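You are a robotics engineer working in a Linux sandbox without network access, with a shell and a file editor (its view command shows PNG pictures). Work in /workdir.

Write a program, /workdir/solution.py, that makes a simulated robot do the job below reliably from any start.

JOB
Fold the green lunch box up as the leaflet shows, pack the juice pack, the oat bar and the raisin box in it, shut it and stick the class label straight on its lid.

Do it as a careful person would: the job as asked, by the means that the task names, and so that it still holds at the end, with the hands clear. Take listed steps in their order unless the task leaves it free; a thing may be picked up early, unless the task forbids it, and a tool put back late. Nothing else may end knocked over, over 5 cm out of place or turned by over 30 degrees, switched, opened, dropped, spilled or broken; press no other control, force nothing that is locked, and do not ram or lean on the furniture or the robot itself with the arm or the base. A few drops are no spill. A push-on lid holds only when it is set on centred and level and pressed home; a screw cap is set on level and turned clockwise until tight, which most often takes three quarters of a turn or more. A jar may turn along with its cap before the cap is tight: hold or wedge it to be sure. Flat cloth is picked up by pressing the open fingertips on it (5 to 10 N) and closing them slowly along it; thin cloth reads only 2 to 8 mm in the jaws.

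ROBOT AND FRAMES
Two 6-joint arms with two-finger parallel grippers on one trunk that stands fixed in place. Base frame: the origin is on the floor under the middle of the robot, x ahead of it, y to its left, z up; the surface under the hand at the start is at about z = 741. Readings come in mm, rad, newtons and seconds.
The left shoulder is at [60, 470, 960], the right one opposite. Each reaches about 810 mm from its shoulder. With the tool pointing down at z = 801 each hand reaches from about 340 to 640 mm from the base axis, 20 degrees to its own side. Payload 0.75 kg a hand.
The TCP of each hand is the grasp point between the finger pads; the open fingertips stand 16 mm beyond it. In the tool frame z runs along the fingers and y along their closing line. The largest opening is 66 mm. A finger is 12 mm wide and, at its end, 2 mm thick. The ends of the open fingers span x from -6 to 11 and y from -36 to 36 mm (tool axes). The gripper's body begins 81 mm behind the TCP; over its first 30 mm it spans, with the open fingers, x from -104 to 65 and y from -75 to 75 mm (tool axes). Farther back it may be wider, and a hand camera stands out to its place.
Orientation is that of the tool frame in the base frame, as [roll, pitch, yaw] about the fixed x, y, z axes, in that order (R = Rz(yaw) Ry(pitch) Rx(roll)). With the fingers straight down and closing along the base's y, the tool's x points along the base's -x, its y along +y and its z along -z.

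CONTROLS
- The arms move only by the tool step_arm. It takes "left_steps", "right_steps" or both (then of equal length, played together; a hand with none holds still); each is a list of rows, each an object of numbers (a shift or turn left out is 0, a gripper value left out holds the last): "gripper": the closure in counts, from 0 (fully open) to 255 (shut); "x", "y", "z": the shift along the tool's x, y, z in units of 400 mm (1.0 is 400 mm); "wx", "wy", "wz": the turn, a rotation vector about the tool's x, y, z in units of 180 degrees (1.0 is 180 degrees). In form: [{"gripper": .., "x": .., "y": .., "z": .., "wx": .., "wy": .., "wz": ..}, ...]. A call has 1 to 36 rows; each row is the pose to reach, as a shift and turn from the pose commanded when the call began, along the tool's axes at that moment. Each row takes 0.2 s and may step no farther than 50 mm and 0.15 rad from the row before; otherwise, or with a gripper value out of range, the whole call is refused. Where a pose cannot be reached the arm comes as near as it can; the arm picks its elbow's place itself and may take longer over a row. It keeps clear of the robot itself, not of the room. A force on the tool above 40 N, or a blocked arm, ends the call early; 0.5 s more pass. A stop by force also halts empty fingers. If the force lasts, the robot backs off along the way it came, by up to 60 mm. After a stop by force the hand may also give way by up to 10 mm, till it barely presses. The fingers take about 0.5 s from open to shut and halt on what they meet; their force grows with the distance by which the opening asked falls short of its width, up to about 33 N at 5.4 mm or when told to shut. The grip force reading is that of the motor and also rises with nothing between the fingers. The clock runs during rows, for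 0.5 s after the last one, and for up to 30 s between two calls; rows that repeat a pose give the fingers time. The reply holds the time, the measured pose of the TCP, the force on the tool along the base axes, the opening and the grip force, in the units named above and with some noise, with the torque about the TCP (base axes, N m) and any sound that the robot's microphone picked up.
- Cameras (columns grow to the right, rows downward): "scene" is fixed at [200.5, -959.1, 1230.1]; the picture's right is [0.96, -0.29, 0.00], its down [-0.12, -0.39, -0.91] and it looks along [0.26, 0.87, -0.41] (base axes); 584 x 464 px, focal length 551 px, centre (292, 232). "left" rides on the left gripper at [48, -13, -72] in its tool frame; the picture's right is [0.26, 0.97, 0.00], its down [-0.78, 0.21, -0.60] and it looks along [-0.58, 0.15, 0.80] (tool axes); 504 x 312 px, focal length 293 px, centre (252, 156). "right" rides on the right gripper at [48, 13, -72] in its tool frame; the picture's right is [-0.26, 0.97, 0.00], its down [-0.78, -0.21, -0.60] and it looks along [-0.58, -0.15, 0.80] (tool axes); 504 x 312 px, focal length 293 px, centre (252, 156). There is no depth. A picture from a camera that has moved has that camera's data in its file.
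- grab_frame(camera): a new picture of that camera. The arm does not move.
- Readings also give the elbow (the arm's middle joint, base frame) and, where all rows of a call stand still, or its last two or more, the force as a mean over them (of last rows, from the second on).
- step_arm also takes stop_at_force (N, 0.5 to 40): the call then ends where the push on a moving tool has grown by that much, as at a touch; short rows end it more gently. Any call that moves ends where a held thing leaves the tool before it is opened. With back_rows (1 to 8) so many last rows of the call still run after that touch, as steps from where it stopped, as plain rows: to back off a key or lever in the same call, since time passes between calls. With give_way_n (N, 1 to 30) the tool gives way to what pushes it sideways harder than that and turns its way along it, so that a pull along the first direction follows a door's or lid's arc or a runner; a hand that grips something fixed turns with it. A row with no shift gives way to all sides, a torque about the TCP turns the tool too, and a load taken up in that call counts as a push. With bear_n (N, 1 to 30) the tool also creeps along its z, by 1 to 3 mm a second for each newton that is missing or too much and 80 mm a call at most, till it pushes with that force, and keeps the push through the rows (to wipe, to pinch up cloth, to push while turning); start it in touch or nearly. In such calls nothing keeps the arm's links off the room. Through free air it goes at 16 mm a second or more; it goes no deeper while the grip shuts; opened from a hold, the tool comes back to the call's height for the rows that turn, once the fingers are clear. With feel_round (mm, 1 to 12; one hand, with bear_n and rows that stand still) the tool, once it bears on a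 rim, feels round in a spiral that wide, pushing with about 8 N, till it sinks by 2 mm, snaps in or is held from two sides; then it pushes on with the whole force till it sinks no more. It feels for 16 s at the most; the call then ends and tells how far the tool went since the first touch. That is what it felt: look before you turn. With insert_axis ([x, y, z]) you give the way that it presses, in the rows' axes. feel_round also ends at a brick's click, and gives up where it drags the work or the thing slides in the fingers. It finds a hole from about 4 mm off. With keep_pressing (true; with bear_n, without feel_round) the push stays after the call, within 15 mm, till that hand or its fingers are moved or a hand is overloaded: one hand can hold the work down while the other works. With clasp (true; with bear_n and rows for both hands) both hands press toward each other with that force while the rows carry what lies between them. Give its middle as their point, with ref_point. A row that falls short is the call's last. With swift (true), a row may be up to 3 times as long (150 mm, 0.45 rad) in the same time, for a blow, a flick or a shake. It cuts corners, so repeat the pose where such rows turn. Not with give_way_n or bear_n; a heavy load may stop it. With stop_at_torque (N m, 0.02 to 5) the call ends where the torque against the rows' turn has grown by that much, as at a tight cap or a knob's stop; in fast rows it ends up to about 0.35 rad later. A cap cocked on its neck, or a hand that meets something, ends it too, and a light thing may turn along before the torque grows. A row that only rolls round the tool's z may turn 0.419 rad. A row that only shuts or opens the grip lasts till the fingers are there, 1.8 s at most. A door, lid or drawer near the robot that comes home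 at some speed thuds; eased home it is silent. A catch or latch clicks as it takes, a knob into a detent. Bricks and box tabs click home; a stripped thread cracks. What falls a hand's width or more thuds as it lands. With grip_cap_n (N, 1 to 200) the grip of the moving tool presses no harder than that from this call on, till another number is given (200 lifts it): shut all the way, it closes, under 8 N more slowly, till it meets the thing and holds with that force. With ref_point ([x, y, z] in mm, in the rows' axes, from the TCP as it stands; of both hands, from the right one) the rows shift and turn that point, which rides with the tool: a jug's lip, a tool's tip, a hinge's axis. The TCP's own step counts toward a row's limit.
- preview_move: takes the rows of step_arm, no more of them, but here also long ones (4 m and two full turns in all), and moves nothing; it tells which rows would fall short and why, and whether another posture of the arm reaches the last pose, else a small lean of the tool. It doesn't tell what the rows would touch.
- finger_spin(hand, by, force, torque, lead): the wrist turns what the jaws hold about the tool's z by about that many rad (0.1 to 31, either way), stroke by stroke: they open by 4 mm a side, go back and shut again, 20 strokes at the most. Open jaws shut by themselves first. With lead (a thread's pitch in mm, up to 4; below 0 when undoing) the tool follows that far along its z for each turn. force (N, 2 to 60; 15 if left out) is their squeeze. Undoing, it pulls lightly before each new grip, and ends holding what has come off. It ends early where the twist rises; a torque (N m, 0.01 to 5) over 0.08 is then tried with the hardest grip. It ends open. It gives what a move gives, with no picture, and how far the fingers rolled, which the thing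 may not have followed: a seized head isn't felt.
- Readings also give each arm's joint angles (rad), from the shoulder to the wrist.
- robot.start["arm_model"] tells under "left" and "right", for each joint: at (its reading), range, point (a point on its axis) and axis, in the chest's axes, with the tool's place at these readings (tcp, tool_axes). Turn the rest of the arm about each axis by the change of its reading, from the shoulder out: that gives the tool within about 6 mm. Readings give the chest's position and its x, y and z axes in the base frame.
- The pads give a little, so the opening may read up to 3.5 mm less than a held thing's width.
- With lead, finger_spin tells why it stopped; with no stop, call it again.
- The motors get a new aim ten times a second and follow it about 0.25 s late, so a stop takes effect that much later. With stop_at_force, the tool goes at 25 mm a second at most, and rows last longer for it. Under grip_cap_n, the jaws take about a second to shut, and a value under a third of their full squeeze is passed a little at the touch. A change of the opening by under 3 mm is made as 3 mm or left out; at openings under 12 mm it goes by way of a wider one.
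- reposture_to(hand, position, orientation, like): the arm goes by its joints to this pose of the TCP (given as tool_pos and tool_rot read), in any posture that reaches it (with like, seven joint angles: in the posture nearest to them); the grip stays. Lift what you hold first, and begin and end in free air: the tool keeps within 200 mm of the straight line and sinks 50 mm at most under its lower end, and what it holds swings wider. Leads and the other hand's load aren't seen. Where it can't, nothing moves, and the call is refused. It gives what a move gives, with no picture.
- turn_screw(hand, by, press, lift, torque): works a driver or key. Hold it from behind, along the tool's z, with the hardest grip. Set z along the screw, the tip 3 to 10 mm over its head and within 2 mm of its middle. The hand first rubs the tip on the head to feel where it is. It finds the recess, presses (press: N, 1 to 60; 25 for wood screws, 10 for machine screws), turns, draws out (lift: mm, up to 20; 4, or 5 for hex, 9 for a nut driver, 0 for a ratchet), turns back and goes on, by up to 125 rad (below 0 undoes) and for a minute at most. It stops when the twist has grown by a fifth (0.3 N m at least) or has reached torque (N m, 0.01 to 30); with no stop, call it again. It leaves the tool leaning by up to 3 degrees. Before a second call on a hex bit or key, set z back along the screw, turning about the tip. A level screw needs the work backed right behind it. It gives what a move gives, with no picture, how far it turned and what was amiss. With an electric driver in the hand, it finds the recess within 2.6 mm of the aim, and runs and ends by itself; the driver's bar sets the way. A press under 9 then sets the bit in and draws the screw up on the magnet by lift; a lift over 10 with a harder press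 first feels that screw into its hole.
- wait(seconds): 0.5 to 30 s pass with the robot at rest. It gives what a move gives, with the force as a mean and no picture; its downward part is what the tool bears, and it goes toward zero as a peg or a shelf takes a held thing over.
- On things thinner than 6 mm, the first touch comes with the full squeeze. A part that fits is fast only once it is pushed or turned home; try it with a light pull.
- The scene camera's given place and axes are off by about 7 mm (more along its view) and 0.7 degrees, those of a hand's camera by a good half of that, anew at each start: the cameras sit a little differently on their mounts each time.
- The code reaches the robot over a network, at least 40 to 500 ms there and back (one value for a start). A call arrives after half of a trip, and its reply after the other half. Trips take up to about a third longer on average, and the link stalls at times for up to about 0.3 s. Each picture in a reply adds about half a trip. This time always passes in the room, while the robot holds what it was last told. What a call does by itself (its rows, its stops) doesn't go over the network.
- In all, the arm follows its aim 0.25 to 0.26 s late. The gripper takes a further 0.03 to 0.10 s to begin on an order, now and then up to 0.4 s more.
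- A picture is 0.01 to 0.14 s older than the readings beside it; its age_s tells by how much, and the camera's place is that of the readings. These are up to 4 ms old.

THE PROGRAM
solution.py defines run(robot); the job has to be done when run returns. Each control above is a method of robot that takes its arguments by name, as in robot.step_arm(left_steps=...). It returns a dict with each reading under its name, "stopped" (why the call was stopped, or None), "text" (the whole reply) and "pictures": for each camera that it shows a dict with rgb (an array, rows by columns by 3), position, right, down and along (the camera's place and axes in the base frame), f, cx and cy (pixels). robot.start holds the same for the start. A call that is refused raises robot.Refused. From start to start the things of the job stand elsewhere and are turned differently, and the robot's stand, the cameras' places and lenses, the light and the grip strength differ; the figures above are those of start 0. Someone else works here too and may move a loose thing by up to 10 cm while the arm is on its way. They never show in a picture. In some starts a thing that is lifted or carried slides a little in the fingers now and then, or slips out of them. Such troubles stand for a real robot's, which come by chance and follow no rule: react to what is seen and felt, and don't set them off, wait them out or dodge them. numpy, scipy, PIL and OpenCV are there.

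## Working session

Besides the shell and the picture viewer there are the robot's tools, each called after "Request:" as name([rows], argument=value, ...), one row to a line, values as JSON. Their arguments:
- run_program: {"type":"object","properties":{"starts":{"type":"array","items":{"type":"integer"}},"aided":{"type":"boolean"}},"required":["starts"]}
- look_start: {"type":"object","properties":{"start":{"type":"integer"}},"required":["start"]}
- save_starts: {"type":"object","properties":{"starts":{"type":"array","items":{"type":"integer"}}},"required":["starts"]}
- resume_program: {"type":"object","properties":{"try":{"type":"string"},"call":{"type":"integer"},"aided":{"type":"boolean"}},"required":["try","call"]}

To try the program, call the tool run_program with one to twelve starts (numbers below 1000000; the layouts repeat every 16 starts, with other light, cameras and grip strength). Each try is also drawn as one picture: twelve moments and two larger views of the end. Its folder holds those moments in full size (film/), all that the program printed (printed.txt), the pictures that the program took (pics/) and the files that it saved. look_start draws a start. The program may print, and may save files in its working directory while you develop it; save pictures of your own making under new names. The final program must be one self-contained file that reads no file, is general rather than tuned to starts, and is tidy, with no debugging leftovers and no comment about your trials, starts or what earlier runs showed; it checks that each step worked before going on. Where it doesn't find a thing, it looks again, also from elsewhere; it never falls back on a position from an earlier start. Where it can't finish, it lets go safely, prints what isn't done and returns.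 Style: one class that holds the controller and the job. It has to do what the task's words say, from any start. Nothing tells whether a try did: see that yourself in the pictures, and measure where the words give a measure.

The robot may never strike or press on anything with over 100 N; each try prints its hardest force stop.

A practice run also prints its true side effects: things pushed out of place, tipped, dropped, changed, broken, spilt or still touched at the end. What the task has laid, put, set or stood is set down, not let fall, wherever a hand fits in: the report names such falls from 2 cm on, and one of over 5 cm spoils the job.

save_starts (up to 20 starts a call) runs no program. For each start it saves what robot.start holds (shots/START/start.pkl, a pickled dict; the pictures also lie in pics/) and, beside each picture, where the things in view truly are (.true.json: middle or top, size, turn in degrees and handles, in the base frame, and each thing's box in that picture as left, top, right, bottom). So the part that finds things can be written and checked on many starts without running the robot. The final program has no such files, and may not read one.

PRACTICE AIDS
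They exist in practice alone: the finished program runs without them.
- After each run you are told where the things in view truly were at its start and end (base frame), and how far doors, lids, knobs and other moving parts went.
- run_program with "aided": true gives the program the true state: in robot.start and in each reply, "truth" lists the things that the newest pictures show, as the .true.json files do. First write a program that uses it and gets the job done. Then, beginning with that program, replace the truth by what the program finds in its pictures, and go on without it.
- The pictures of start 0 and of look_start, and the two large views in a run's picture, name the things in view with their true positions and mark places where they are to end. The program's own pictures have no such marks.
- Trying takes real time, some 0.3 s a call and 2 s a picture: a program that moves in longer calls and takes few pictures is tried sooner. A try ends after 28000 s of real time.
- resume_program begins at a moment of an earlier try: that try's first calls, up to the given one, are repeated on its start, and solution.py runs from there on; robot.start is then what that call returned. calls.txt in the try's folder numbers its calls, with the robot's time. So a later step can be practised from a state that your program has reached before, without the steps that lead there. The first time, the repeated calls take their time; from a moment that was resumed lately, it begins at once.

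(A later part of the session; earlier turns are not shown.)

View /tmp/m.png

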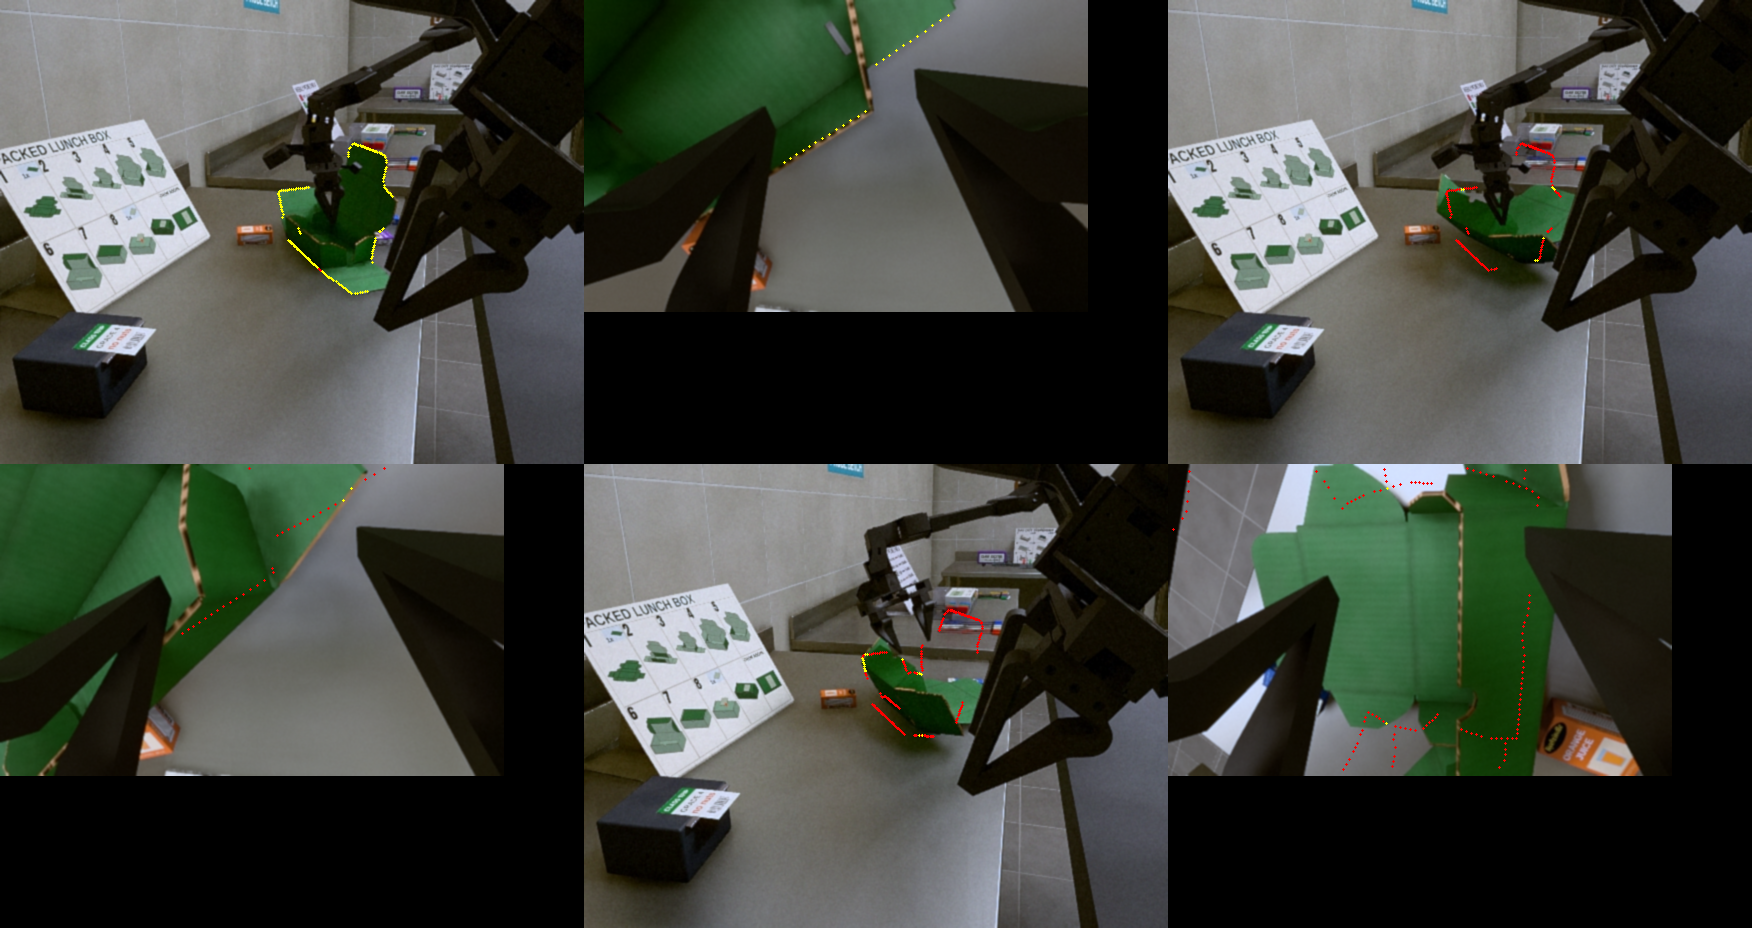

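```bash
cd /workdir && (cat /tmp/p.py; cat <<'E'
def test(j):
    j.cheat=True; j.verbose=1
    S=j.S
    def S2(tag,all=False):
        S(tag); j.robot.grab_frame(camera=j.hand)
    j.S=S2; j.review=lambda *a,**k: None
    j.perform(traced(j.heeling('right'),2))
E
) | python3 dev/build.py 095_start4 s284
```

```text
resume 095_start4 284
```

Request:
resume_program(try="095_start4", call=284, aided=true)

```text
start 4: the program ran to its end; ended at 624 s after 0 calls; force stops 0; side effects: none; picture: runs/099_start4/film.png
truly, at the start (base frame, mm): green lunch box middle [355.0, -97.0, 744.0], turned -100.0 degrees; juice pack middle [627.0, -315.0, 758.0], turned 110.0 degrees; green lunch box inside top [359.0, -98.0, 746.0], turned -100.0 degrees; oat bar middle [361.0, -508.0, 751.0], turned -81.0 degrees; raisin box middle [355.0, -367.0, 752.0], turned -63.0 degrees; class label middle [623.0, 246.0, 818.0], turned -86.0 degrees; green lunch box left outer wall middle [377.0, 29.0, 744.0], turned to -0.0 degrees (shut 90.0, open 0.0); green lunch box left wall top middle [382.0, 60.0, 744.0], turned to 0.0 degrees (shut 90.0, open 0.0); green lunch box left front ear middle [295.0, 33.0, 744.0], turned to -0.0 degrees (shut 90.0, open 0.0); green lunch box left inner wall middle [387.0, 92.0, 744.0], turned to 0.0 degrees (shut 90.0, open 0.0); green lunch box right inner wall middle [323.0, -286.0, 744.0], turned to 0.0 degrees (shut 90.0, open 0.0); green lunch box right wall top middle [329.0, -255.0, 744.0], turned to 0.0 degrees (shut 90.0, open 0.0); green lunch box left back ear middle [456.0, 6.0, 744.0], turned to 0.0 degrees (shut 90.0, open 0.0); green lunch box right outer wall middle [334.0, -223.0, 744.0], turned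 to -0.0 degrees (shut 90.0, open 0.0); green lunch box front wall middle [274.0, -83.0, 744.0], turned to -0.0 degrees (shut 90.0, open 0.0); green lunch box right back ear middle [416.0, -228.0, 744.0], turned to 0.0 degrees (shut 90.0, open 0.0)
truly, at the end (base frame, mm): green lunch box middle [458.0, -296.0, 744.0], turned 125.0 degrees; juice pack middle [627.0, -315.0, 758.0], turned 110.0 degrees; green lunch box inside top [455.0, -298.0, 746.0], turned 125.0 degrees; oat bar middle [361.0, -508.0, 751.0], turned -81.0 degrees; raisin box middle [355.0, -367.0, 752.0], turned -63.0 degrees; class label middle [623.0, 246.0, 818.0], turned -86.0 degrees; green lunch box right front ear middle [427.0, -191.0, 774.0], turned to 67.6 degrees (shut 90.0, open 0.0); green lunch box right back ear middle [370.0, -234.0, 776.0], turned to 76.1 degrees (shut 90.0, open 0.0); green lunch box right lid wing middle [334.0, -251.0, 853.0], turned to -4.9 degrees (shut 90.0, open 0.0); green lunch box right outer wall middle [385.0, -191.0, 744.0], turned to 0.2 degrees (shut 90.0, open 0.0); green lunch box right wall top middle [366.0, -165.0, 745.0], turned to 0.7 degrees (shut 90.0, open 0.0); green lunch box right inner wall middle [348.0, -139.0, 745.0], turned to 0.6 degrees (shut 90.0, open 0.0); green lunch box front wall middle [504.0, -263.0, 773.0], turned to 84.6 degrees (shut 90.0, open 0.0); green lunch box lid middle [397.0, -338.0, 853.0], turned to -0.7 degrees (shut 90.0, open 0.0); green lunch box back wall middle [410.0, -330.0, 773.0], turned to 80.0 degrees (shut 90.0, open 0.0); green lunch box tuck flap middle [386.0, -347.0, 929.0], turned to 0.0 degrees (shut 90.0, open 0.0)
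truly, parts that move: green lunch box left outer wall turns from 90 (shut) to 0 (open) degrees: -0 at the start, -0 to 91.4 on the way, 49.7 at the end; green lunch box left wall top turns from 90 (shut) to 0 (open) degrees: 0 at the start, 0 to 1.2 on the way, 1.1 at the end; green lunch box left front ear turns from 90 (shut) to 0 (open) degrees: -0 at the start, -13.1 to 141 on the way, 83.7 at the end; green lunch box left inner wall turns from 90 (shut) to 0 (open) degrees: 0 at the start, -0.2 to 0.6 on the way, 0.6 at the end; green lunch box right inner wall turns from 90 (shut) to 0 (open) degrees: 0 at the start, 0 to 0.8 on the way, 0.6 at the end; green lunch box right wall top turns from 90 (shut) to 0 (open) degrees: 0 at the start, 0 to 4.2 on the way, 0.7 at the end; green lunch box left back ear turns from 90 (shut) to 0 (open) degrees: 0 at the start, -1.1 to 129.2 on the way, 78.6 at the end; green lunch box right outer wall turns from 90 (shut) to 0 (open) degrees: -0 at the start, -5.8 to 0.8 on the way, 0.2 at the end
```

```bash
cd /workdir && dev/o.sh
```

```text
# 099_start4
test:2042 traced:2035 AttributeError("'int' object has no attribute '_replace'")
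== MARK end 284 t 623.6 cpu 1
```

```bash
cd /workdir && python3 - <<'E'
s=open('dev/harness.py').read()
s=s.replace("    watch=()\n","""    watch=()
    def T(s,r,chunk=0,hand=False):
        def act(legs,**v):
            s.trace=True; s.chunk=chunk; s.handpics=hand
            try: r.act(legs,**v)
            finally: s.trace=False; s.chunk=0; s.handpics=False
        return r._replace(act=act)
    handpics=False
""").replace("        if o or tag!='  >':","        if s.handpics: s.robot.grab_frame(camera=s.hand)\n        if o or tag!='  >':")
open('dev/harness.py','w').write(s)
E
python3 dev/build.py 095_start4 s284 <<'E'
def test(j):
    j.cheat=True; j.verbose=1; j.review=lambda *a,**k: None
    j.perform(j.T(j.heeling('right'),2,1))
E
```

```text
resume 095_start4 284
```

Request:
resume_program(try="095_start4", call=284, aided=true)

```text
start 4: the program ran to its end; ended at 673 s after 62 calls; force stops 0; side effects: none; picture: runs/100_start4/film.png
truly, at the start (base frame, mm): green lunch box middle [355.0, -97.0, 744.0], turned -100.0 degrees; juice pack middle [627.0, -315.0, 758.0], turned 110.0 degrees; green lunch box inside top [359.0, -98.0, 746.0], turned -100.0 degrees; oat bar middle [361.0, -508.0, 751.0], turned -81.0 degrees; raisin box middle [355.0, -367.0, 752.0], turned -63.0 degrees; class label middle [623.0, 246.0, 818.0], turned -86.0 degrees; green lunch box left outer wall middle [377.0, 29.0, 744.0], turned to -0.0 degrees (shut 90.0, open 0.0); green lunch box left wall top middle [382.0, 60.0, 744.0], turned to 0.0 degrees (shut 90.0, open 0.0); green lunch box left front ear middle [295.0, 33.0, 744.0], turned to -0.0 degrees (shut 90.0, open 0.0); green lunch box left inner wall middle [387.0, 92.0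, 744.0], turned to 0.0 degrees (shut 90.0, open 0.0); green lunch box right inner wall middle [323.0, -286.0, 744.0], turned to 0.0 degrees (shut 90.0, open 0.0); green lunch box right wall top middle [329.0, -255.0, 744.0], turned to 0.0 degrees (shut 90.0, open 0.0); green lunch box left back ear middle [456.0, 6.0, 744.0], turned to 0.0 degrees (shut 90.0, open 0.0); green lunch box right outer wall middle [334.0, -223.0, 744.0], turned to -0.0 degrees (shut 90.0, open 0.0); green lunch box front wall middle [274.0, -83.0, 744.0], turned to -0.0 degrees (shut 90.0, open 0.0); green lunch box right back ear middle [416.0, -228.0, 744.0], turned to 0.0 degrees (shut 90.0, open 0.0)
truly, at the end (base frame, mm): green lunch box middle [456.0, -297.0, 744.0], turned 124.0 degrees; juice pack middle [627.0, -315.0, 758.0], turned 110.0 degrees; green lunch box inside top [452.0, -299.0, 746.0], turned 124.0 degrees; raisin box middle [355.0, -367.0, 752.0], turned -63.0 degrees; class label middle [623.0, 246.0, 818.0], turned -86.0 degrees; green lunch box right front ear middle [428.0, -191.0, 774.0], turned to 69.0 degrees (shut 90.0, open 0.0); green lunch box right wall top middle [370.0, -168.0, 769.0], turned to 1.2 degrees (shut 90.0, open 0.0); green lunch box right outer wall middle [387.0, -192.0, 756.0], turned to 23.8 degrees (shut 90.0, open 0.0); green lunch box right back ear middle [368.0, -234.0, 777.0], turned to 75.6 degrees (shut 90.0, open 0.0); green lunch box right inner wall middle [355.0, -144.0, 783.0], turned to 1.3 degrees (shut 90.0, open 0.0); green lunch box right lid wing middle [327.0, -252.0, 852.0], turned to -4.9 degrees (shut 90.0, open 0.0); green lunch box front wall middle [503.0, -265.0, 773.0], turned to 83.9 degrees (shut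 90.0, open 0.0); green lunch box lid middle [388.0, -341.0, 851.0], turned to -0.6 degrees (shut 90.0, open 0.0); green lunch box back wall middle [405.0, -330.0, 773.0], turned to 76.3 degrees (shut 90.0, open 0.0); green lunch box tuck flap middle [372.0, -352.0, 927.0], turned to 0.0 degrees (shut 90.0, open 0.0); green lunch box left front ear middle [537.0, -360.0, 774.0], turned to 83.7 degrees (shut 90.0, open 0.0)
truly, parts that move: green lunch box left outer wall turns from 90 (shut) to 0 (open) degrees: -0 at the start, -0 to 46.7 on the way, 46.7 at the end; green lunch box left wall top turns from 90 (shut) to 0 (open) degrees: 0 at the start, 0 to 0.9 on the way, 0.9 at the end; green lunch box left front ear turns from 90 (shut) to 0 (open) degrees: -0 at the start, -0 to 85.2 on the way, 83.7 at the end; green lunch box left inner wall turns from 90 (shut) to 0 (open) degrees: 0 at the start, 0 to 0 on the way, 0 at the end; green lunch box right inner wall turns from 90 (shut) to 0 (open) degrees: 0 at the start, 0 to 1.4 on the way, 1.3 at the end; green lunch box right wall top turns from 90 (shut) to 0 (open) degrees: 0 at the start, 0 to 1.9 on the way, 1.2 at the end; green lunch box left back ear turns from 90 (shut) to 0 (open) degrees: 0 at the start, 0 to 76 on the way, 75.9 at the end; green lunch box right outer wall turns from 90 (shut) to 0 (open) degrees: -0 at the start, -0 to 53.3 on the way, 23.8 at the end
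```

```bash
cd /workdir && dev/o.sh
```

```text
# 100_start4
DO 284 t626 fold right outer r 53 0 -1 @454 -301 124 r429/101
  mv 288 err [-0.7 -0.8  1.1] F [ 0. -2.  3.] w 30/29.9 0 p0
  > 290 t630 w29.9 p0 box 2 -6 1 0 fr=85 ba=80 lfe=84 lbe=77 lo=50 rfe=68 rbe=76 rw=-5
  mv 291 err [ 0.5  2.  -2.4] F [0. 5. 1.] w 0/2.1 22 p0
  mv 294 err [-0.3 -0.5  0.7] F [  1. -11.  -5.] w 0/2.1 21 p0
  > 296 t635 w2.1 p0 box 1 -8 1 2 rfe=78
  mv 297 err [ 0.2 -1.6  1.3] F [  2. -10.  -4.] w 0/2.1 21 p0
  > 299 t637 w2.1 p0 box 2 -10 2 2 fr=88 rfe=89
  mv 300 err [2.3 0.4 0.1] F [-2.  9.  1.] w 0/2.1 21 p0
  > 302 t638 w2.1 p0 box 5 -9 2 11 lfe=85 lo=47 ro=9
  mv 303 err [ 0.3 -0.7  0.8] F [-3.  7.  3.] w 0/2.1 22 p0
  > 305 t640 w2.1 p0 box 8 -11 3 22 rfe=88 ro=19 rt=2
  mv 306 err [-0.5 -0.7  2.3] F [-2.  7.  4.] w 0/2.1 21 p0
  > 308 t642 w2.1 p0 box 18 -9 3 34 ro=31
  mv 309 err [-1.  -0.   1.2] F [-4.  8.  4.] w 0/2.1 21 p0
  > 311 t644 w2.1 p0 box 32 -8 3 46 ro=44
  mv 312 err [-0.4  0.1  0.6] F [-3.  8.  4.] w 0/2.1 21 p0
  > 314 t645 w2.1 p0 box 39 -9 3 52 ba=78 ro=50
  mv 315 err [ 0.4 -0.1 -1.8] F [-2.  5. 10.] w 0/2.1 21 p8
  > 317 t647 w2.1 p8 box 40 -8 3 53 rfe=86 ro=53
  mv 319 err [ 0.1 -1.8  1.7] F [  4. -10.  -5.] w 0/2.1 20 p0
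  > 321 t657 w2.1 p0 box 31 -13 5 46 ro=44
  mv 322 err [-0.6 -1.6  2.2] F [  4. -10.  -6.] w 0/2.1 20 p0
  > 324 t659 w2.1 p0 box 16 -14 5 35 fr=86 ro=35
  mv 325 err [-0.7 -2.   2.1] F [  2. -10.  -5.] w 0/2.1 20 p0
  > 327 t661 w2.1 p0 box 5 -17 7 23 ro=28
  mv 328 err [-0.7 -1.5  1.5] F [  1. -11.  -5.] w 0/2.1 21 p0
  > 330 t662 w2.1 p0 box -1 -19 7 11 rfe=84
  mv 331 err [-1.9 -1.3  1.3] F [  1. -11.  -4.] w 0/2.1 21 p0
  > 333 t664 w2.1 p0 box -4 -19 7 2 fr=88
  mv 334 err [-1.2  0.7  0.1] F [-1.  8.  1.] w 0/2.1 21 p0
  > 336 t666 w2.1 p0 box -4 -14 6 1 fr=86 rfe=74 ro=24
  mv 337 err [-0.3  1.5 -0.1] F [-1. 10.  2.] w 0/2.1 21 p0
  > 339 t668 w2.1 p0 box 3 -3 -1 1 fr=84 rfe=69
  mv 340 err [0.2 0.7 0.2] F [-0.  5.  3.] w 24/23.9 0 p0
  > 342 t670 w23.9 p0 box 2 -4 0 0 ba=76
  mv 343 err [-0.1 -0.8 -0.8] F [-0. -1. -5.] w 66/66.0 0 p0
  = 346 t672 w66.0 p0 box 2 -4 0 0
== MARK end 346 t 671.9 cpu 1
```

```bash
cd /workdir && python3 - <<'E'
import sys; sys.path.insert(0,'dev')
from ed import *
rep('''            self.move(legs['ease'] + legs['leave'])
''','''            self.move(legs['ease'] + legs['leave'][:2], dwell=2)
            self.move(legs['leave'][2:], stride=20)
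''')
put('10','''
    def softness(self):
        """How far (mm) the fingertips yield to one newton from below."""
        q = self.posture(self.hand)
        return apply(self.tool() - self.forward(self.hand, q + self.give(q)), TIP)[2]

    def held_up(self, waypoint):
        """How far the fingertips stand above a waypoint."""
        return apply(self.tool() - waypoint[0], TIP)[2]

    def bear_down(self, waypoints, most, **how):
        """A move against springy card, with as much push (N) as it takes to keep the fingertips at their height."""
        for waypoint in waypoints:
            push = self.push
            self.insist([waypoint], push=push, **how)
            wanted = np.clip(push + self.held_up(waypoint) / self.softness(), 0, most)
            if abs(self.held_up(waypoint)) > 2.5 and wanted != push:
                self.insist([waypoint], push=wanted)

    def feel_table(self, place):
        """Touches down at a place. If the table reaches that far, it is known from then on."""
        def plan(pitch, heading):
            pose = shift(place) @ turn(Z, heading) @ frame(ORIGIN, vec(sin(pitch), 0, -cos(pitch)), Y)
            return dict(enter=[self.at_tip(shift(height * Z) @ pose, 0) for height in (70, 8, 0)])

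        def bears(waypoint, push):
            self.move([waypoint], dwell=2, push=push)
            return push + self.held_up(waypoint) / self.softness() > 8

        def act(legs, **_):
            self.move(legs['enter'], stride=12)
            found = any(bears(legs['enter'][-1], push) for push in (6, 12, 18))
            self.move(legs['enter'][:1])
            if found:
                self.widen_table([place + 25 * unit(self.middle - place)])
            return found

        stroke = Stroke('feel the table', plan, act, choices(pitch=(0, 20), heading=range(0, 360, 60)), subject=None)
        return self.choose(stroke) and self.perform(stroke, may_shift=False)
''')
E
cat runs/095_start7/out.txt | cut -c1-150; for s in 11 13 15; do grep -v "^obs.* ok" runs/095_start$s/out.txt | cut -c1-150; done; python3 dev/ov.py 095_start7 1 3 0 1 2 3 4 5
```

```text
obs0 3 s ok 82/126 mv 31 3  | d[13.1  0.6 -3.9] -1.0 t0 
obs1 7 s FAIL 38/103 mv 0 0  | d[-90.9  68.   -3.9] -136.0 t0 
obs2 7 s FAIL 0/0 mv 0 0  | d[-723.8 -246.    -3.9] -176.0 t0 
obs3 7 s FAIL 0/0 mv 0 0  | d[-738.7  160.9   -3.9] 158.0 t0 
obs4 8 s FAIL 42/114 mv 0 0  | d[-64.6  59.5  -3.9] -130.0 t0 
obs5 8 s FAIL 0/0 mv 0 0  | d[-669.7  346.    -3.9] 138.0 t0 
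obs6 8 s FAIL 0/0 mv 0 0  | d[-748.   134.6   -3.9] 160.0 t0 
test:2030 run:1880 survey:1216 Setback('the blank is not to be seen')
== MARK end 8 t 9.1 cpu 5
find1 11 feeder 250 [7.  3.5 3.2] 1
find3 51 juice pack 250 FAIL
find5 54 raisin box 250 FAIL
find7 57 oat bar 250 FAIL
find9 60 feeder 250 FAIL
find10 63 feeder 250 FAIL
DO 66 t143 feel table r 20 0 @376 -27 -81 r544/-136
DO 71 t150 feel table r 20 0 @376 -27 -81 r544/-136
DO 75 t157 feel table r 0 0 @376 -27 -81 r544/-136
DO 79 t164 feel table r 0 0 @376 -27 -81 r544/-136
find13 87 raisin box 250 FAIL
find14 90 raisin box 50 FAIL
DO 87 t184 take raisin box r 0 0 0 @376 -27 -81 r544/-136
test:2030 run:1882 make_room:1702 set_aside:1669 carry:1633 perform:1981 perform:909 act:1975 act:1590 Setback('the fingers missed the raisin box')
== MARK end 93 t 194.7 cpu 10
find1 11 feeder 250 [-1.6  6.3  3.5] 0
find3 52 juice pack 250 [-574.5 -227.9   -2.7] -34
find7 59 oat bar 250 [-2.1 -4.9 -2.2] -1
DO 63 t153 feel table r 0 0 @416 -11 72 r581/20
  ! 67 stopped in row 5 (right hand): the force on the tool passed its limit at 51 N (the readings are from after the
test:2030 run:1882 make_room:1700 <genexpr>:1700 feel_table:1688 perform:1981 perform:909 act:1975 act:1680 move:1956 move:361 drive:336 Setback('stop
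== MARK end 67 t 157.0 cpu 9
find1 11 feeder 250 [ 4.9  8.2 -5.9] 0
find7 56 oat bar 250 [-0.2 -6.  -1.5] 0
DO 60 t143 feel table r 0 0 @370 -6 27 r558/-29
DO 65 t151 feel table r 0 0 @370 -6 27 r558/-29
DO 69 t160 feel table r 0 0 @370 -6 27 r558/-29
DO 73 t167 feel table r 0 0 @370 -6 27 r558/-29
  ! 76 stopped in row 5 (right hand): the force on the tool passed its limit at 54 N (the readings are from after the
test:2030 run:1882 make_room:1700 <genexpr>:1700 feel_table:1688 perform:1981 perform:909 act:1975 act:1680 move:1956 move:361 drive:336 Setback('stop
== MARK end 76 t 170.8 cpu 9
```

View /tmp/m.png

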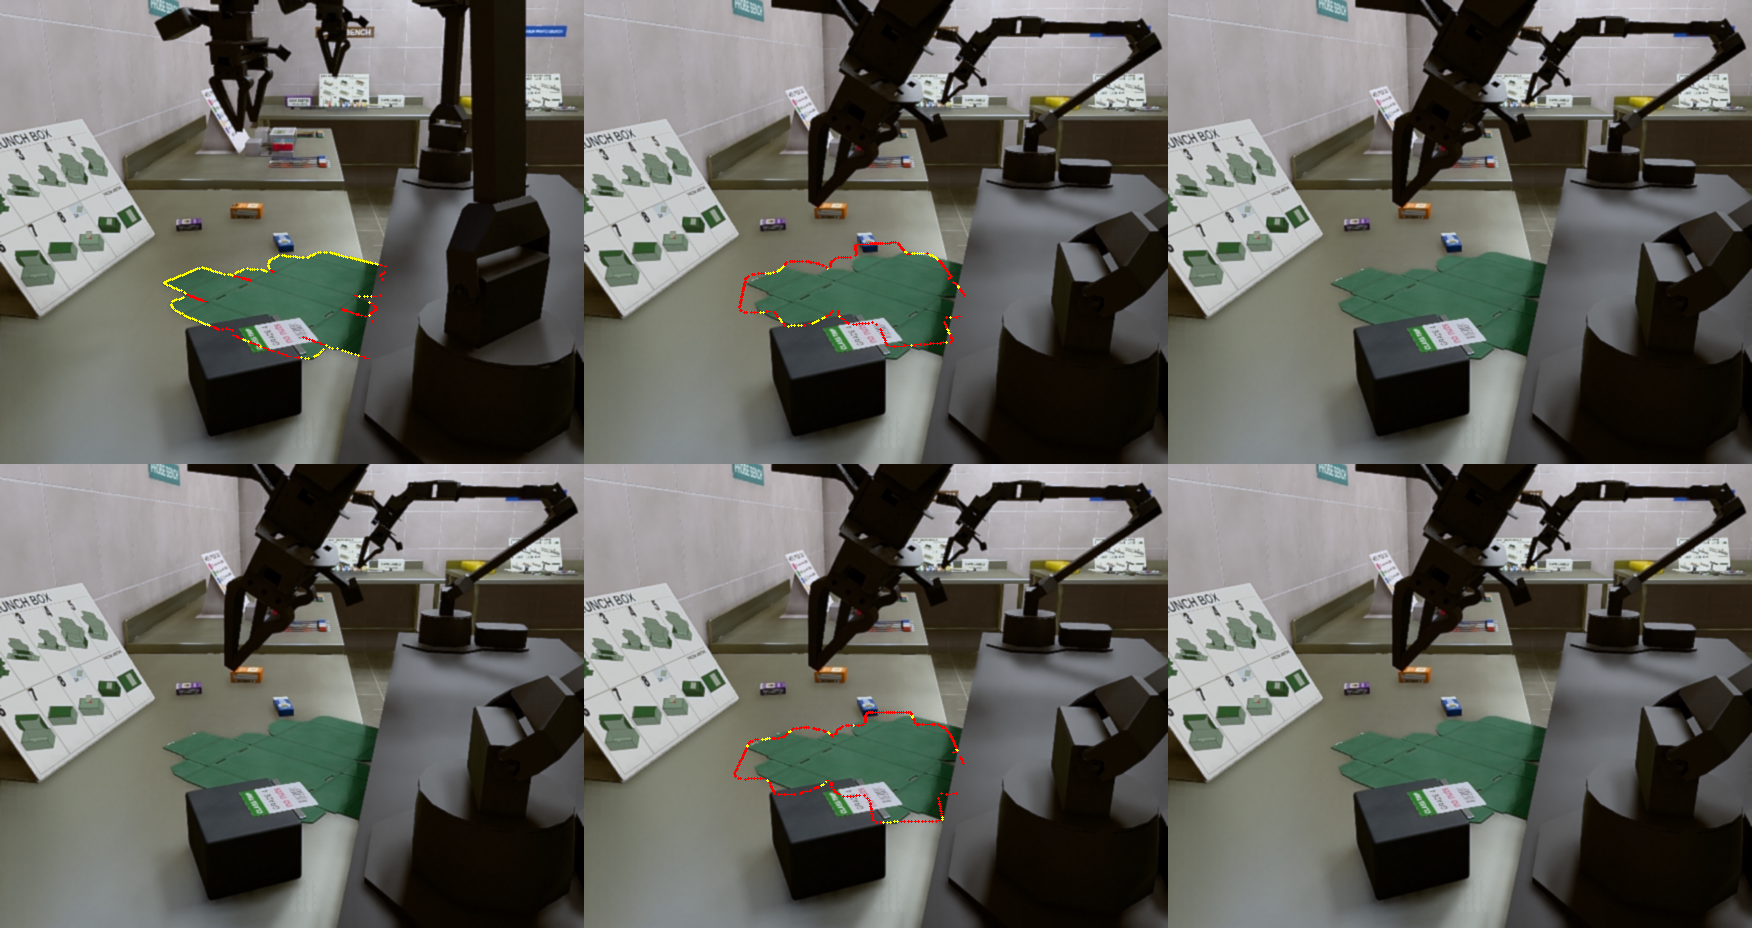

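```bash
cd /workdir && cat > dev/finds.py <<'E'
# finds.py: iterate over logged finds
from core import *
def finds(pats,cams=('left','right')):
    for pat in pats:
        for d in sorted(glob.glob(f'/workdir/runs/{pat}*')):
            R=Replay(d.split('/')[-1])
            for k,f in enumerate(R.log.get('finds',[])):
                if f['view'][1] not in cams: continue
                def load(R=R,f=f):
                    j=R.j; j.state=f['state'].copy(); j.casts={c:list(x)*5 for c,x in f['casts'].items()}
                    j.things={n:SimpleNamespace(body=solid(c),pose=p) for n,(c,p) in pickle.loads(f['things']).items()}
                    return j,R.view(*f['view'])
                yield d.split('/')[-1].replace('_start','.')+':%d'%k,f,load
def bgr(v,gain=1): return np.ascontiguousarray(np.uint8(np.clip(v.rgb*gain,0,255))[...,::-1])
def text(im,t): cv2.putText(im,t,(2,11),0,.4,(0,255,255),1); return im
E
cd dev; python3 - <<'E'
from finds import *
ims=[]
for tag,f,load in finds(['095']):
    if f['name']=='feeder': continue
    j,v=load(); ims.append(text(cv2.resize(bgr(v),None,fx=.62,fy=.62,interpolation=cv2.INTER_AREA),tag+' '+f['name'][:3]))
sheet(ims,6); print(len(ims))
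E
```

```text
32
```

View /tmp/m.png

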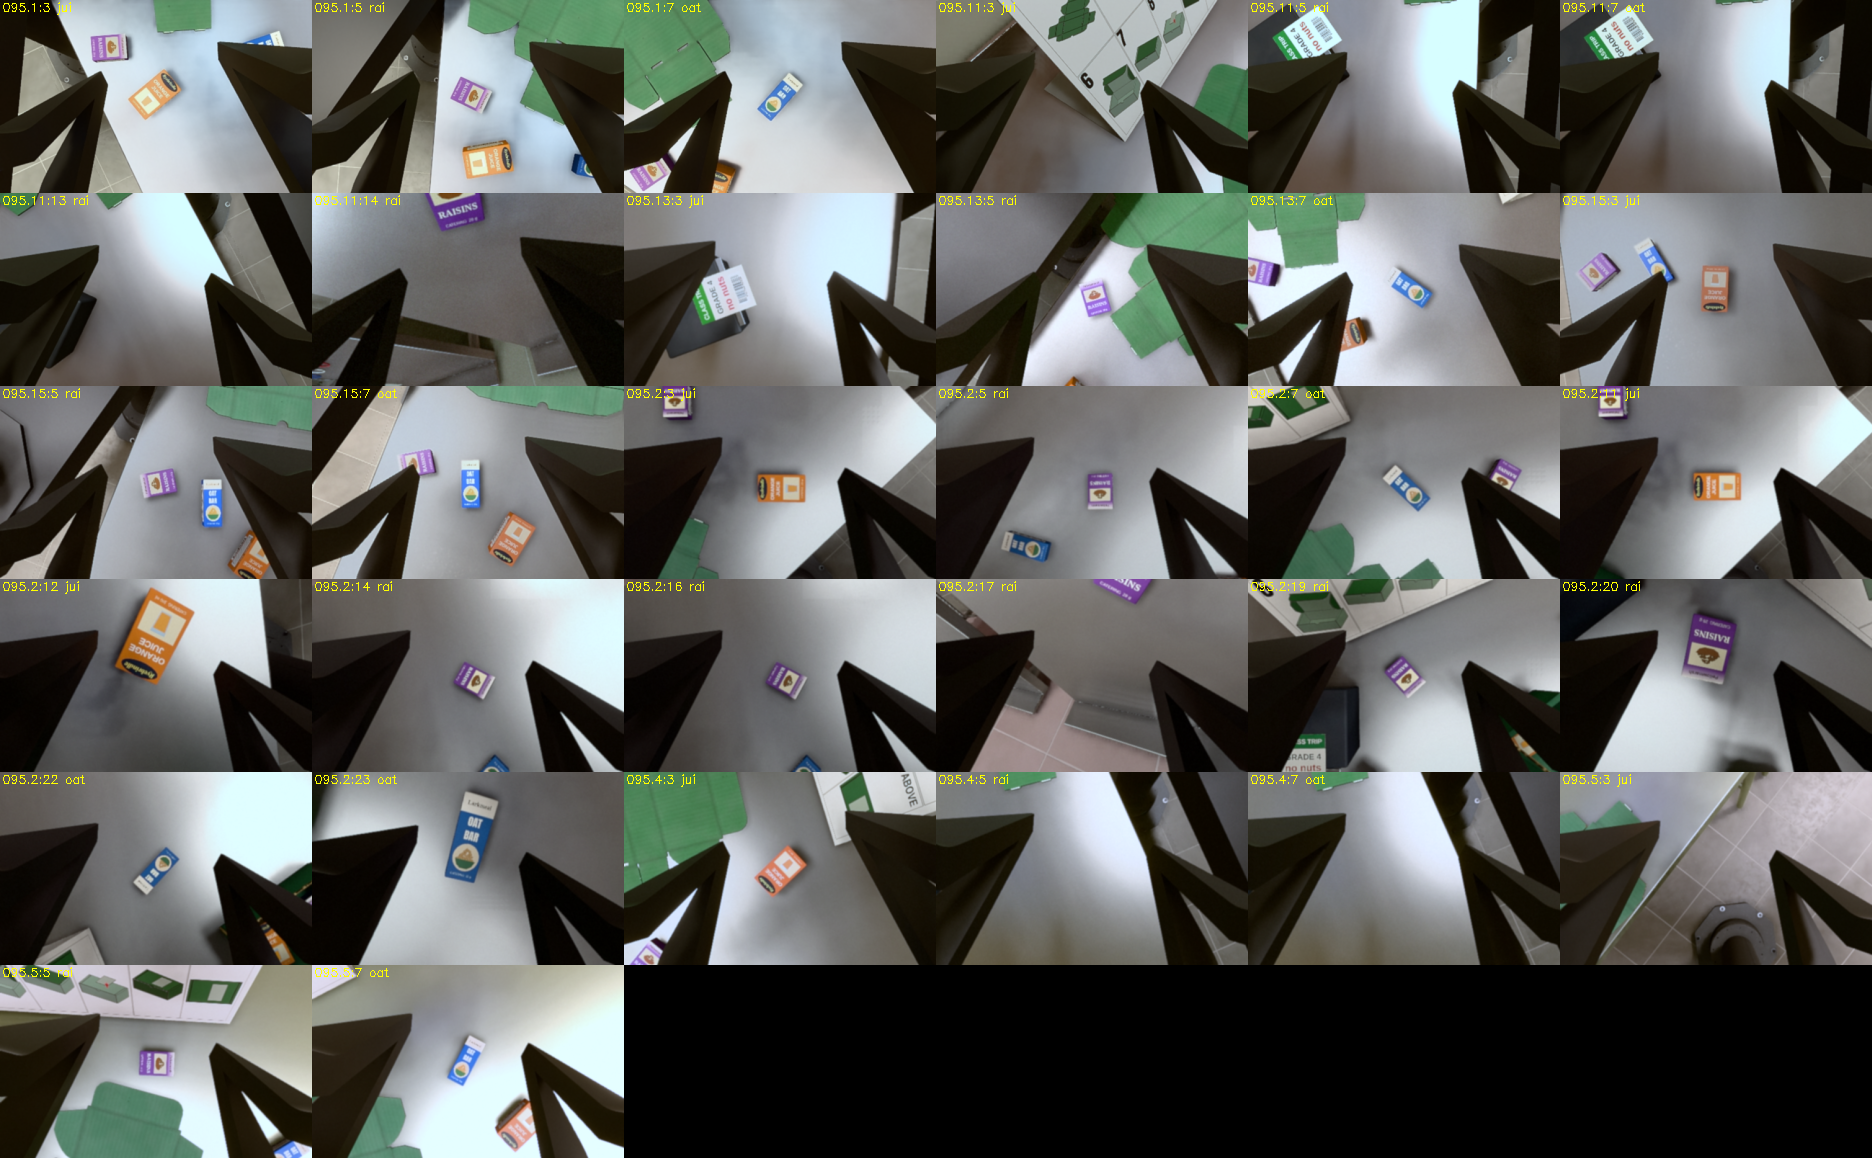

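```bash
cd /workdir/dev; python3 - <<'E'
from finds import *
ims=[]
for tag,f,load in finds(['095']):
    if tag not in('095.2:12','095.2:20','095.2:23','095.2:29','095.2:30','095.13:1','095.15:1'): continue
    j,v=load(); t=f['truth']; name=f['name']
    j.find(v,name,f['near'],f['reach']); P=j.things[name].pose.copy()
    if name in FOOD: P[2,3]+=FOOD[name][0][2]/2
    P=P@turn(Z,180*round(wrap(t['yaw']-bearing(P[:,0]))/180))
    s=np.arange(-60,60,.25) if name in FOOD else np.arange(-120,120,.5)
    g=np.dstack([*np.meshgrid(s[80:-80],-s),np.zeros((480,320))])
    im=j.sample(bgr(v,1.3),j.project(v,apply(P,g)))
    for k in range(0,480,40): im[k,::8]=(0,0,255); im[::8,k%320]=(0,0,255)
    im[240,::2]=im[::2,160][0]=(0,255,255)
    ims.append(text(im,tag))
sheet(ims,4)
E
```

```text
(no output)
```

View /tmp/m.png

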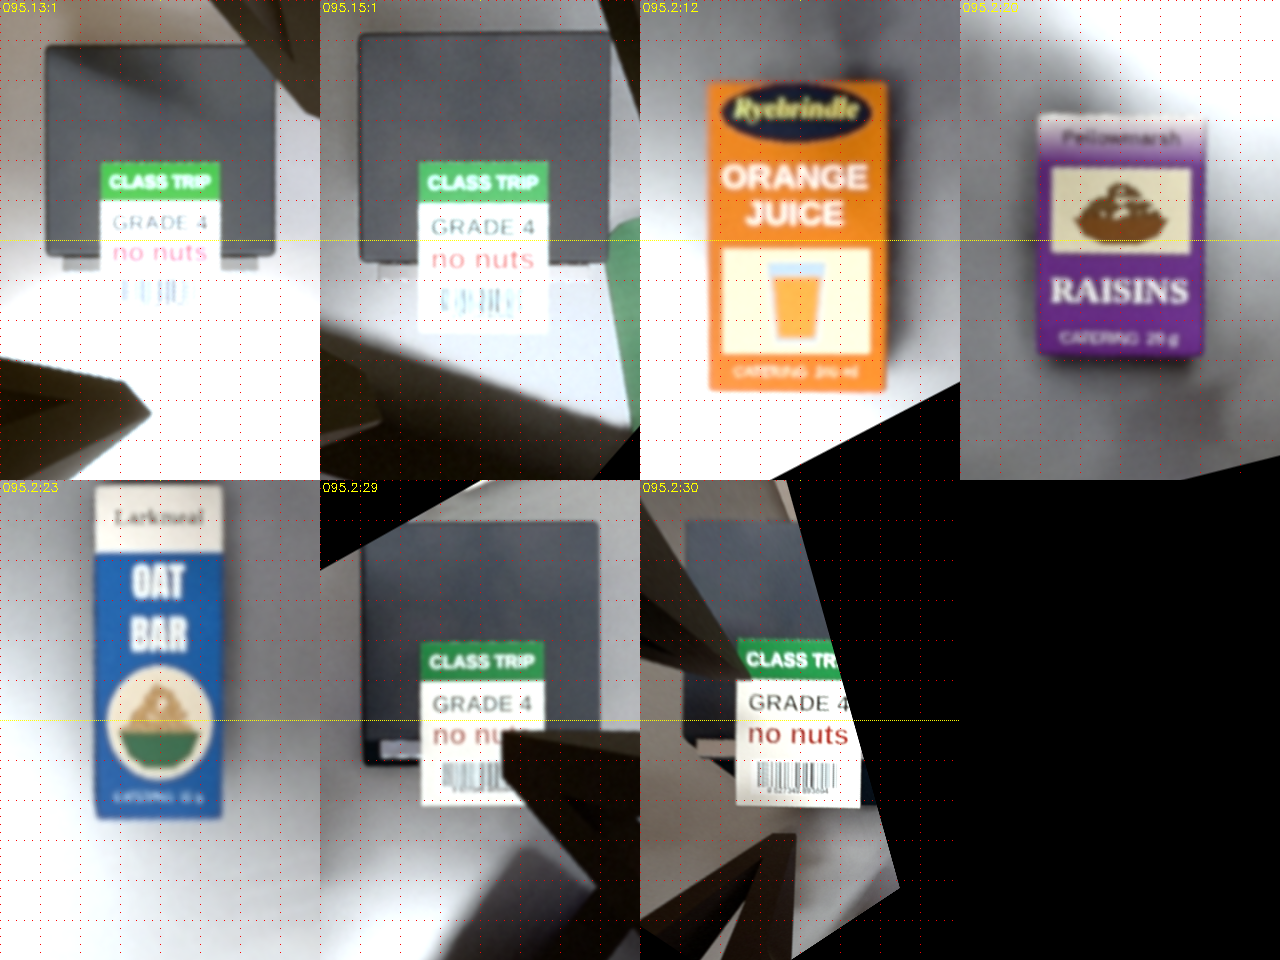

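```bash
cd /workdir && cp -r dev/src dev/src_v2 && python3 - <<'E'
import sys; sys.path.insert(0,'dev')
from ed import *
import re
drop('find_food','label_clues','find_label','spot','food_clue','scale_at','filled')
rep('''# The food: size, and the hue (degrees) of the wrapper.
FOOD = {'juice pack': (vec(45, 78, 30), 26), 'raisin box': (vec(42, 60, 18), 274), 'oat bar': (vec(32, 84, 17), 217)}
''','''# The sizes of the food.
FOOD = {'juice pack': vec(45, 78, 30), 'raisin box': vec(42, 60, 18), 'oat bar': vec(32, 84, 17)}
''')
rep('''
# The estimate: the box''','''
# What things look like from above: patches (half width, lowest y, highest y, colour), painted in turn. The first is the ground.
GREY, CREAM, WHITE = (128, 128, 128), (240, 232, 200), (240, 240, 240)
PRINTS = {
    'juice pack': [(34, -50, 50, GREY), (22.5, -39, 39, (240, 130, 40)), (16, 24, 38, (60, 55, 45)), (16, 3, 18, (245, 185, 140)),
                   (18.5, -29, -3, CREAM), (6, -25, -10, (245, 175, 70))],
    'raisin box': [(32, -41, 41, GREY), (21, -30, 30, (120, 45, 150)), (21, 23, 30, (200, 185, 205)), (17.5, -5, 16.5, CREAM),
                   (17, -17, -11, (175, 140, 190))],
    'oat bar': [(27, -53, 50, GREY), (16, -42, 42, (30, 95, 180)), (16, 25, 42, WHITE), (7, 0, 22, (165, 190, 220)), (11.5, -30, -5, CREAM)],
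    'feeder': [(48, -8, 58, (80, 80, 85)), (31, -41, 41, WHITE), (31, 21, 41, (90, 185, 100))],
}

# The estimate: the box''')
for n in ('70',):
    s=open(F(n)).read().replace('FOOD[name][0]','FOOD[name]'); open(F(n),'w').write(s)
s=open('dev/harness.py').read().replace('FOOD[name][0]','FOOD[name]'); open('dev/harness.py','w').write(s)
s=open('dev/mock.py').read(); print([l for l in s.split('\n') if 'FOOD' in l or 'find' in l])
put('50','''
    @staticmethod
    def painted(name, xs, ys, flank):
        """A thing's print on a grid, with the side that shows beside it as far as flank."""
        ground, top, *details = [(*patch, ORIGIN) for patch in PRINTS[name]]
        sides = [(*top[:3], 0.7 * vec(*top[3]), share * flank) for share in (1, 0.5)]
        image = np.zeros((len(ys), len(xs), 3)) + ground[3]
        for half, low, high, colour, (x, y, _) in sides + [top] + details:
            inside = np.minimum.outer(np.minimum(ys - y - low, high - ys + y), half - np.abs(xs - x))
            image += np.clip(inside / max(xs[1] - xs[0], 3) + 0.5, 0, 1)[..., None] * (colour - image)
        return np.float32(image)

    def match_print(self, view, name, top, reach, step):
        """The best likeness of a thing's print within reach of a pose of its top, without turning it, and the pose there."""
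        half, low, high, _ = PRINTS[name][0]
        xs, ys, margin = np.arange(-half, half, step), np.arange(low, high, step), int(reach / step)
        eye = apply(inv(top), self.eye(view)[0][:3, 3])
        cells = corners((0, 20), (0, 20), (0,))
        warp = cv2.getPerspectiveTransform(np.float32(self.project(view, apply(top, cells * step + (-half, low, 0)))),
                                           np.float32(cells[:, :2] + margin))
        images = (cv2.warpPerspective(view.rgb, warp, (len(xs) + 2 * margin, len(ys) + 2 * margin)),
                  self.painted(name, xs, ys, FOOD.get(name, ORIGIN)[2] * eye / eye[2]))
        images = [cv2.transform(image, np.eye(3) - (1 if name in FOOD else 0.6) / 3) for image in images]
        strength = cv2.matchTemplate(*images, cv2.TM_CCOEFF) / cv2.matchTemplate(images[1], images[1], cv2.TM_CCOEFF)
        likeness = cv2.matchTemplate(*images, cv2.TM_CCOEFF_NORMED) * np.abs(strength) / np.hypot(strength, 0.1)
        _, best, _, place = cv2.minMaxLoc(likeness)
        return best, top @ shift(step * vec(place[0] - margin, place[1] - margin, 0))

    def glimpse(self, view, name, near, reach):
        """The likeness and the pose of the top of what looks most like a thing, standing on the level of near and within reach of it."""
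        top = shift(near + Z * (FOOD[name][2] if name in FOOD else -FEEDER[0, 2]))
        for span, step, yaws in ((reach, 3, np.arange(0, 360, 12)), (12, 1, np.arange(-8, 9, 2)), (2, 0.5, np.arange(-1, 1.1, 0.5))):
            likeness, top = max((self.match_print(view, name, top @ turn(Z, yaw), span, step) for yaw in yaws), key=lambda fit: fit[0])
        return likeness, top
''')
E
cd dev; cat > /tmp/f1.py <<'E'
import sys; sys.path.insert(0,'/workdir/dev')
from finds import *
TR={'feeder':'class label'}
for tag,f,load in finds(sys.argv[1:]):
    j,v=load(); name=f['name']; t=f['truth']; t0=time.time()
    l,P=j.glimpse(v,name,f['near'],f['reach'])
    D=inv(shift(vec(*t['centre']))@turn(Z,t['yaw']))@P if t else None
    print(tag,name[:3],'%.2f'%l,*([D[:2,3].round(),round(bearing(D[:,0]),1)] if t else []),end=' | ')
print(time.time()-t0, truth(0)['class label'])
E
python3 /tmp/f1.py 095
```

```text
["                    s.goto(h,P,s.q[h]); s.L['t']=round(s.L['t']+.2,1); s.L['text']='heard: click' if s.doing.startswith('lock') else 't:'; s.L[h+'_gripper_width']=max(8 if s.doing.startswith('lock') else next((v[0][0] for n,v in FOOD.items() if n in s.doing),s.min_w),66*(1-r['gripper']/255))", "    TH.update({n:(corners(*np.outer(FOOD[n][0],(-.5,.5))),P(T[n])) for n in FOOD},feeder=(np.vstack([FEEDER,LABEL]),P(T['class label'])))", "    J.find_leaflet=lambda s,v:give(s,'leaflet'); J.find_label=lambda s,*a:give(s,'feeder'); J.find_food=lambda s,v,n,*a:give(s,n)"]
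095.1:1 fee 0.88 [18. 14.] 1.5 | 095.1:3 jui 0.93 [-3.  7.] 0.5 | 095.1:5 rai 0.84 [-8.  3.] 0.5 | 095.1:7 oat 0.88 [-8.  6.] 1.0 | 095.1:9 fee 0.91 [-4. -1.] 1.0 | 095.11:1 fee 0.88 [7. 2.] 0.5 | 095.11:3 jui 0.28 [-269.  368.] -71.0 | 095.11:5 rai 0.11 [663. 333.] -31.0 | 095.11:7 oat 0.34 [ 100. -611.] 163.0 | 095.11:9 fee 0.81 [0. 3.] 1.0 | 095.11:10 fee 0.69 [ 485. -353.] -33.0 | 095.11:11 fee 0.74 [10.  2.] 3.0 | 095.11:13 rai 0.22 [410. 476.] 113.0 | 095.11:14 rai 0.65 [ 0. -1.] -1.0 | 095.13:1 fee 0.91 [-2.  5.] 0.5 | 095.13:3 jui 0.32 [-741. -126.] -82.0 | 095.13:5 rai 0.85 [-1.  1.] 0.0 | 095.13:7 oat 0.90 [-2. -1.] 0.0 | 095.13:9 fee 0.92 [-1. -0.] 0.0 | 095.15:1 fee 0.90 [6. 6.] -0.0 | 095.15:3 jui 0.89 [-0.  0.] -0.0 | 095.15:5 rai 0.89 [-1.  2.] -0.0 | 095.15:7 oat 0.89 [-1.  0.] 0.5 | 095.15:9 fee 0.91 [-2. -4.] 0.5 | 095.2:1 fee 0.90 [6. 2.] 1.0 | 095.2:3 jui 0.92 [ -1. -11.] -1.0 | 095.2:5 rai 0.89 [-13.  -3.] -1.0 | 095.2:7 oat 0.87 [  8. -10.] -1.5 | 095.2:9 fee 0.90 [9. 7.] -1.0 | 095.2:11 jui 0.92 [ 3. -5.] 0.0 | 095.2:12 jui 0.87 [ 3. -6.] 0.0 | 095.2:14 rai 0.89 [-7. -4.] -1.0 | 095.2:16 rai 0.88 [-7. -4.] -1.0 | 095.2:17 rai 0.48 [-8. -4.] 1.0 | 095.2:19 rai 0.90 [-8.  1.] 0.0 | 095.2:20 rai 0.89 [-8.  1.] 0.0 | 095.2:22 oat 0.86 [ 7. -4.] -0.5 | 095.2:23 oat 0.85 [ 7. -4.] -0.5 | 095.2:25 fee 0.73 [ 45. 480.] -66.0 | 095.2:26 fee 0.69 [ 639. -402.] 67.0 | 095.2:27 fee 0.68 [455. 294.] -69.0 | 095.2:28 fee 0.69 [641. -16.] 93.0 | 095.2:29 fee 0.86 [7. 8.] 1.5 | 095.2:30 fee 0.77 [1. 9.] 0.5 | 095.4:1 fee 0.90 [-10.   2.] -4.5 | 095.4:3 jui 0.88 [-8.  7.] 0.0 | 095.4:5 rai 0.28 [-641.  211.] 150.0 | 095.4:7 oat 0.28 [-795.   39.] 80.0 | 095.4:9 fee 0.91 [ 7. -0.] -0.5 | 095.5:1 fee 0.90 [-7.  1.] 0.5 | 095.5:3 jui 0.24 [-42. 180.] 114.0 | 095.5:5 rai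 0.88 [1. 4.] -0.5 | 095.5:7 oat 0.89 [3. 3.] -0.0 | 095.5:9 fee 0.90 [2. 0.] 0.0 | 0.3722507953643799 {'name': 'class label', 'centre': [629.0, 252.0, 816.0], 'size': [60.0, 80.0, 0.0], 'yaw': -122.0, 'tilt': 0, 'foot_top_z': [815.0, 817.0]}
```

```bash
cd /workdir && python3 - <<'E'
import sys; sys.path.insert(0,'dev')
from ed import *
rep("(1 if name in FOOD else 0.6)","(1 if name in FOOD else 0.85)")
rep("(31, -41, 41, WHITE), (31, 21, 41,","(30, -40, 40, WHITE), (30, 20.5, 40,")
E
cd dev; python3 /tmp/f1.py 095 | tr '|' '\n' | grep fee | tr '\n' '|'; cat > /tmp/f2.py <<'E'
import sys; sys.path.insert(0,'/workdir/dev')
from finds import *
TR={'feeder':'class label'}
res={n:[] for n in PRINTS}
for i in range(48):
    st=pickle.load(open(f'/workdir/shots/{i}/start.pkl','rb')); j=fake(st); T=truth(i); v=j.prepare('scene',st['pictures']['scene'])
    near=vec(*T['green lunch box']['centre'][:2],741)
    for n in PRINTS:
        t=T.get(TR.get(n,n)); t0=time.time(); l,P=j.glimpse(v,n,near,550)
        e=norm(P[:2,3]-t['centre'][:2]) if t else 999
        res[n].append('%.0f'%(100*l) if e<60 else '[%d:%.0f%s]'%(i,100*l,'' if t else '?'))
for n in res: print(n,*res[n])
print(time.time()-t0)
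E
echo; python3 /tmp/f2.py
```

```text
095.1:1 fee 0.84 [19. 15.] 1.5 | 095.1:9 fee 0.90 [-4. -0.] 0.5 | 095.11:1 fee 0.85 [7. 3.] 1.0 | 095.11:9 fee 0.70 [1. 4.] 0.5 | 095.11:10 fee 0.35 [ 304. -637.] 51.5 | 095.11:11 fee 0.72 [10.  1.] 1.0 | 095.13:1 fee 0.91 [-2.  6.] 0.0 | 095.13:9 fee 0.90 [-1.  1.] 0.0 | 095.15:1 fee 0.85 [6. 7.] -0.0 | 095.15:9 fee 0.89 [-2. -3.] 0.5 | 095.2:1 fee 0.86 [5. 3.] 0.5 | 095.2:9 fee 0.86 [9. 7.] -0.5 | 095.2:25 fee 0.52 [-27. 280.] 13.5 | 095.2:26 fee 0.37 [ 887. -269.] -147.5 | 095.2:27 fee 0.43 [204. 340.] 28.5 | 095.2:28 fee 0.39 [641. -17.] 95.0 | 095.2:29 fee 0.85 [7. 8.] 0.5 | 095.2:30 fee 0.73 [ 1. 10.] -0.5 | 095.4:1 fee 0.88 [-10.   2.] -4.5 | 095.4:9 fee 0.86 [7. 1.] -0.5 | 095.5:1 fee 0.83 [-7.  2.] 0.5 | 095.5:9 fee 0.83 [2. 1.] 0.0 |
juice pack 75 76 77 79 71 69 76 43 85 68 60 71 69 [13:44] 45 68 74 76 77 75 68 68 55 61 79 80 70 46 79 79 55 79 75 77 78 74 76 63 80 63 83 62 77 81 84 85 44 57
raisin box 79 78 84 82 [4:68] 74 82 70 81 78 70 67 74 62 [14:58] 77 78 79 78 83 77 65 75 65 81 79 77 [27:59] 72 66 [30:61] 74 75 79 80 86 69 71 83 70 77 71 73 83 78 78 61 [47:54]
oat bar 85 76 76 75 [4:65] 84 78 75 75 77 62 86 79 53 63 80 87 77 73 74 77 79 72 69 77 71 71 64 77 64 67 77 77 82 75 76 67 76 78 82 73 65 70 79 84 80 62 69
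feeder 81 79 81 81 86 75 80 86 78 57 85 89 [12:73] 89 74 70 80 77 74 70 81 66 67 85 82 75 90 65 [28:77] 91 85 84 80 81 81 [35:76] 87 81 77 86 74 63 60 [43:55] 81 77 84 [47:44]
0.926642656326294
```

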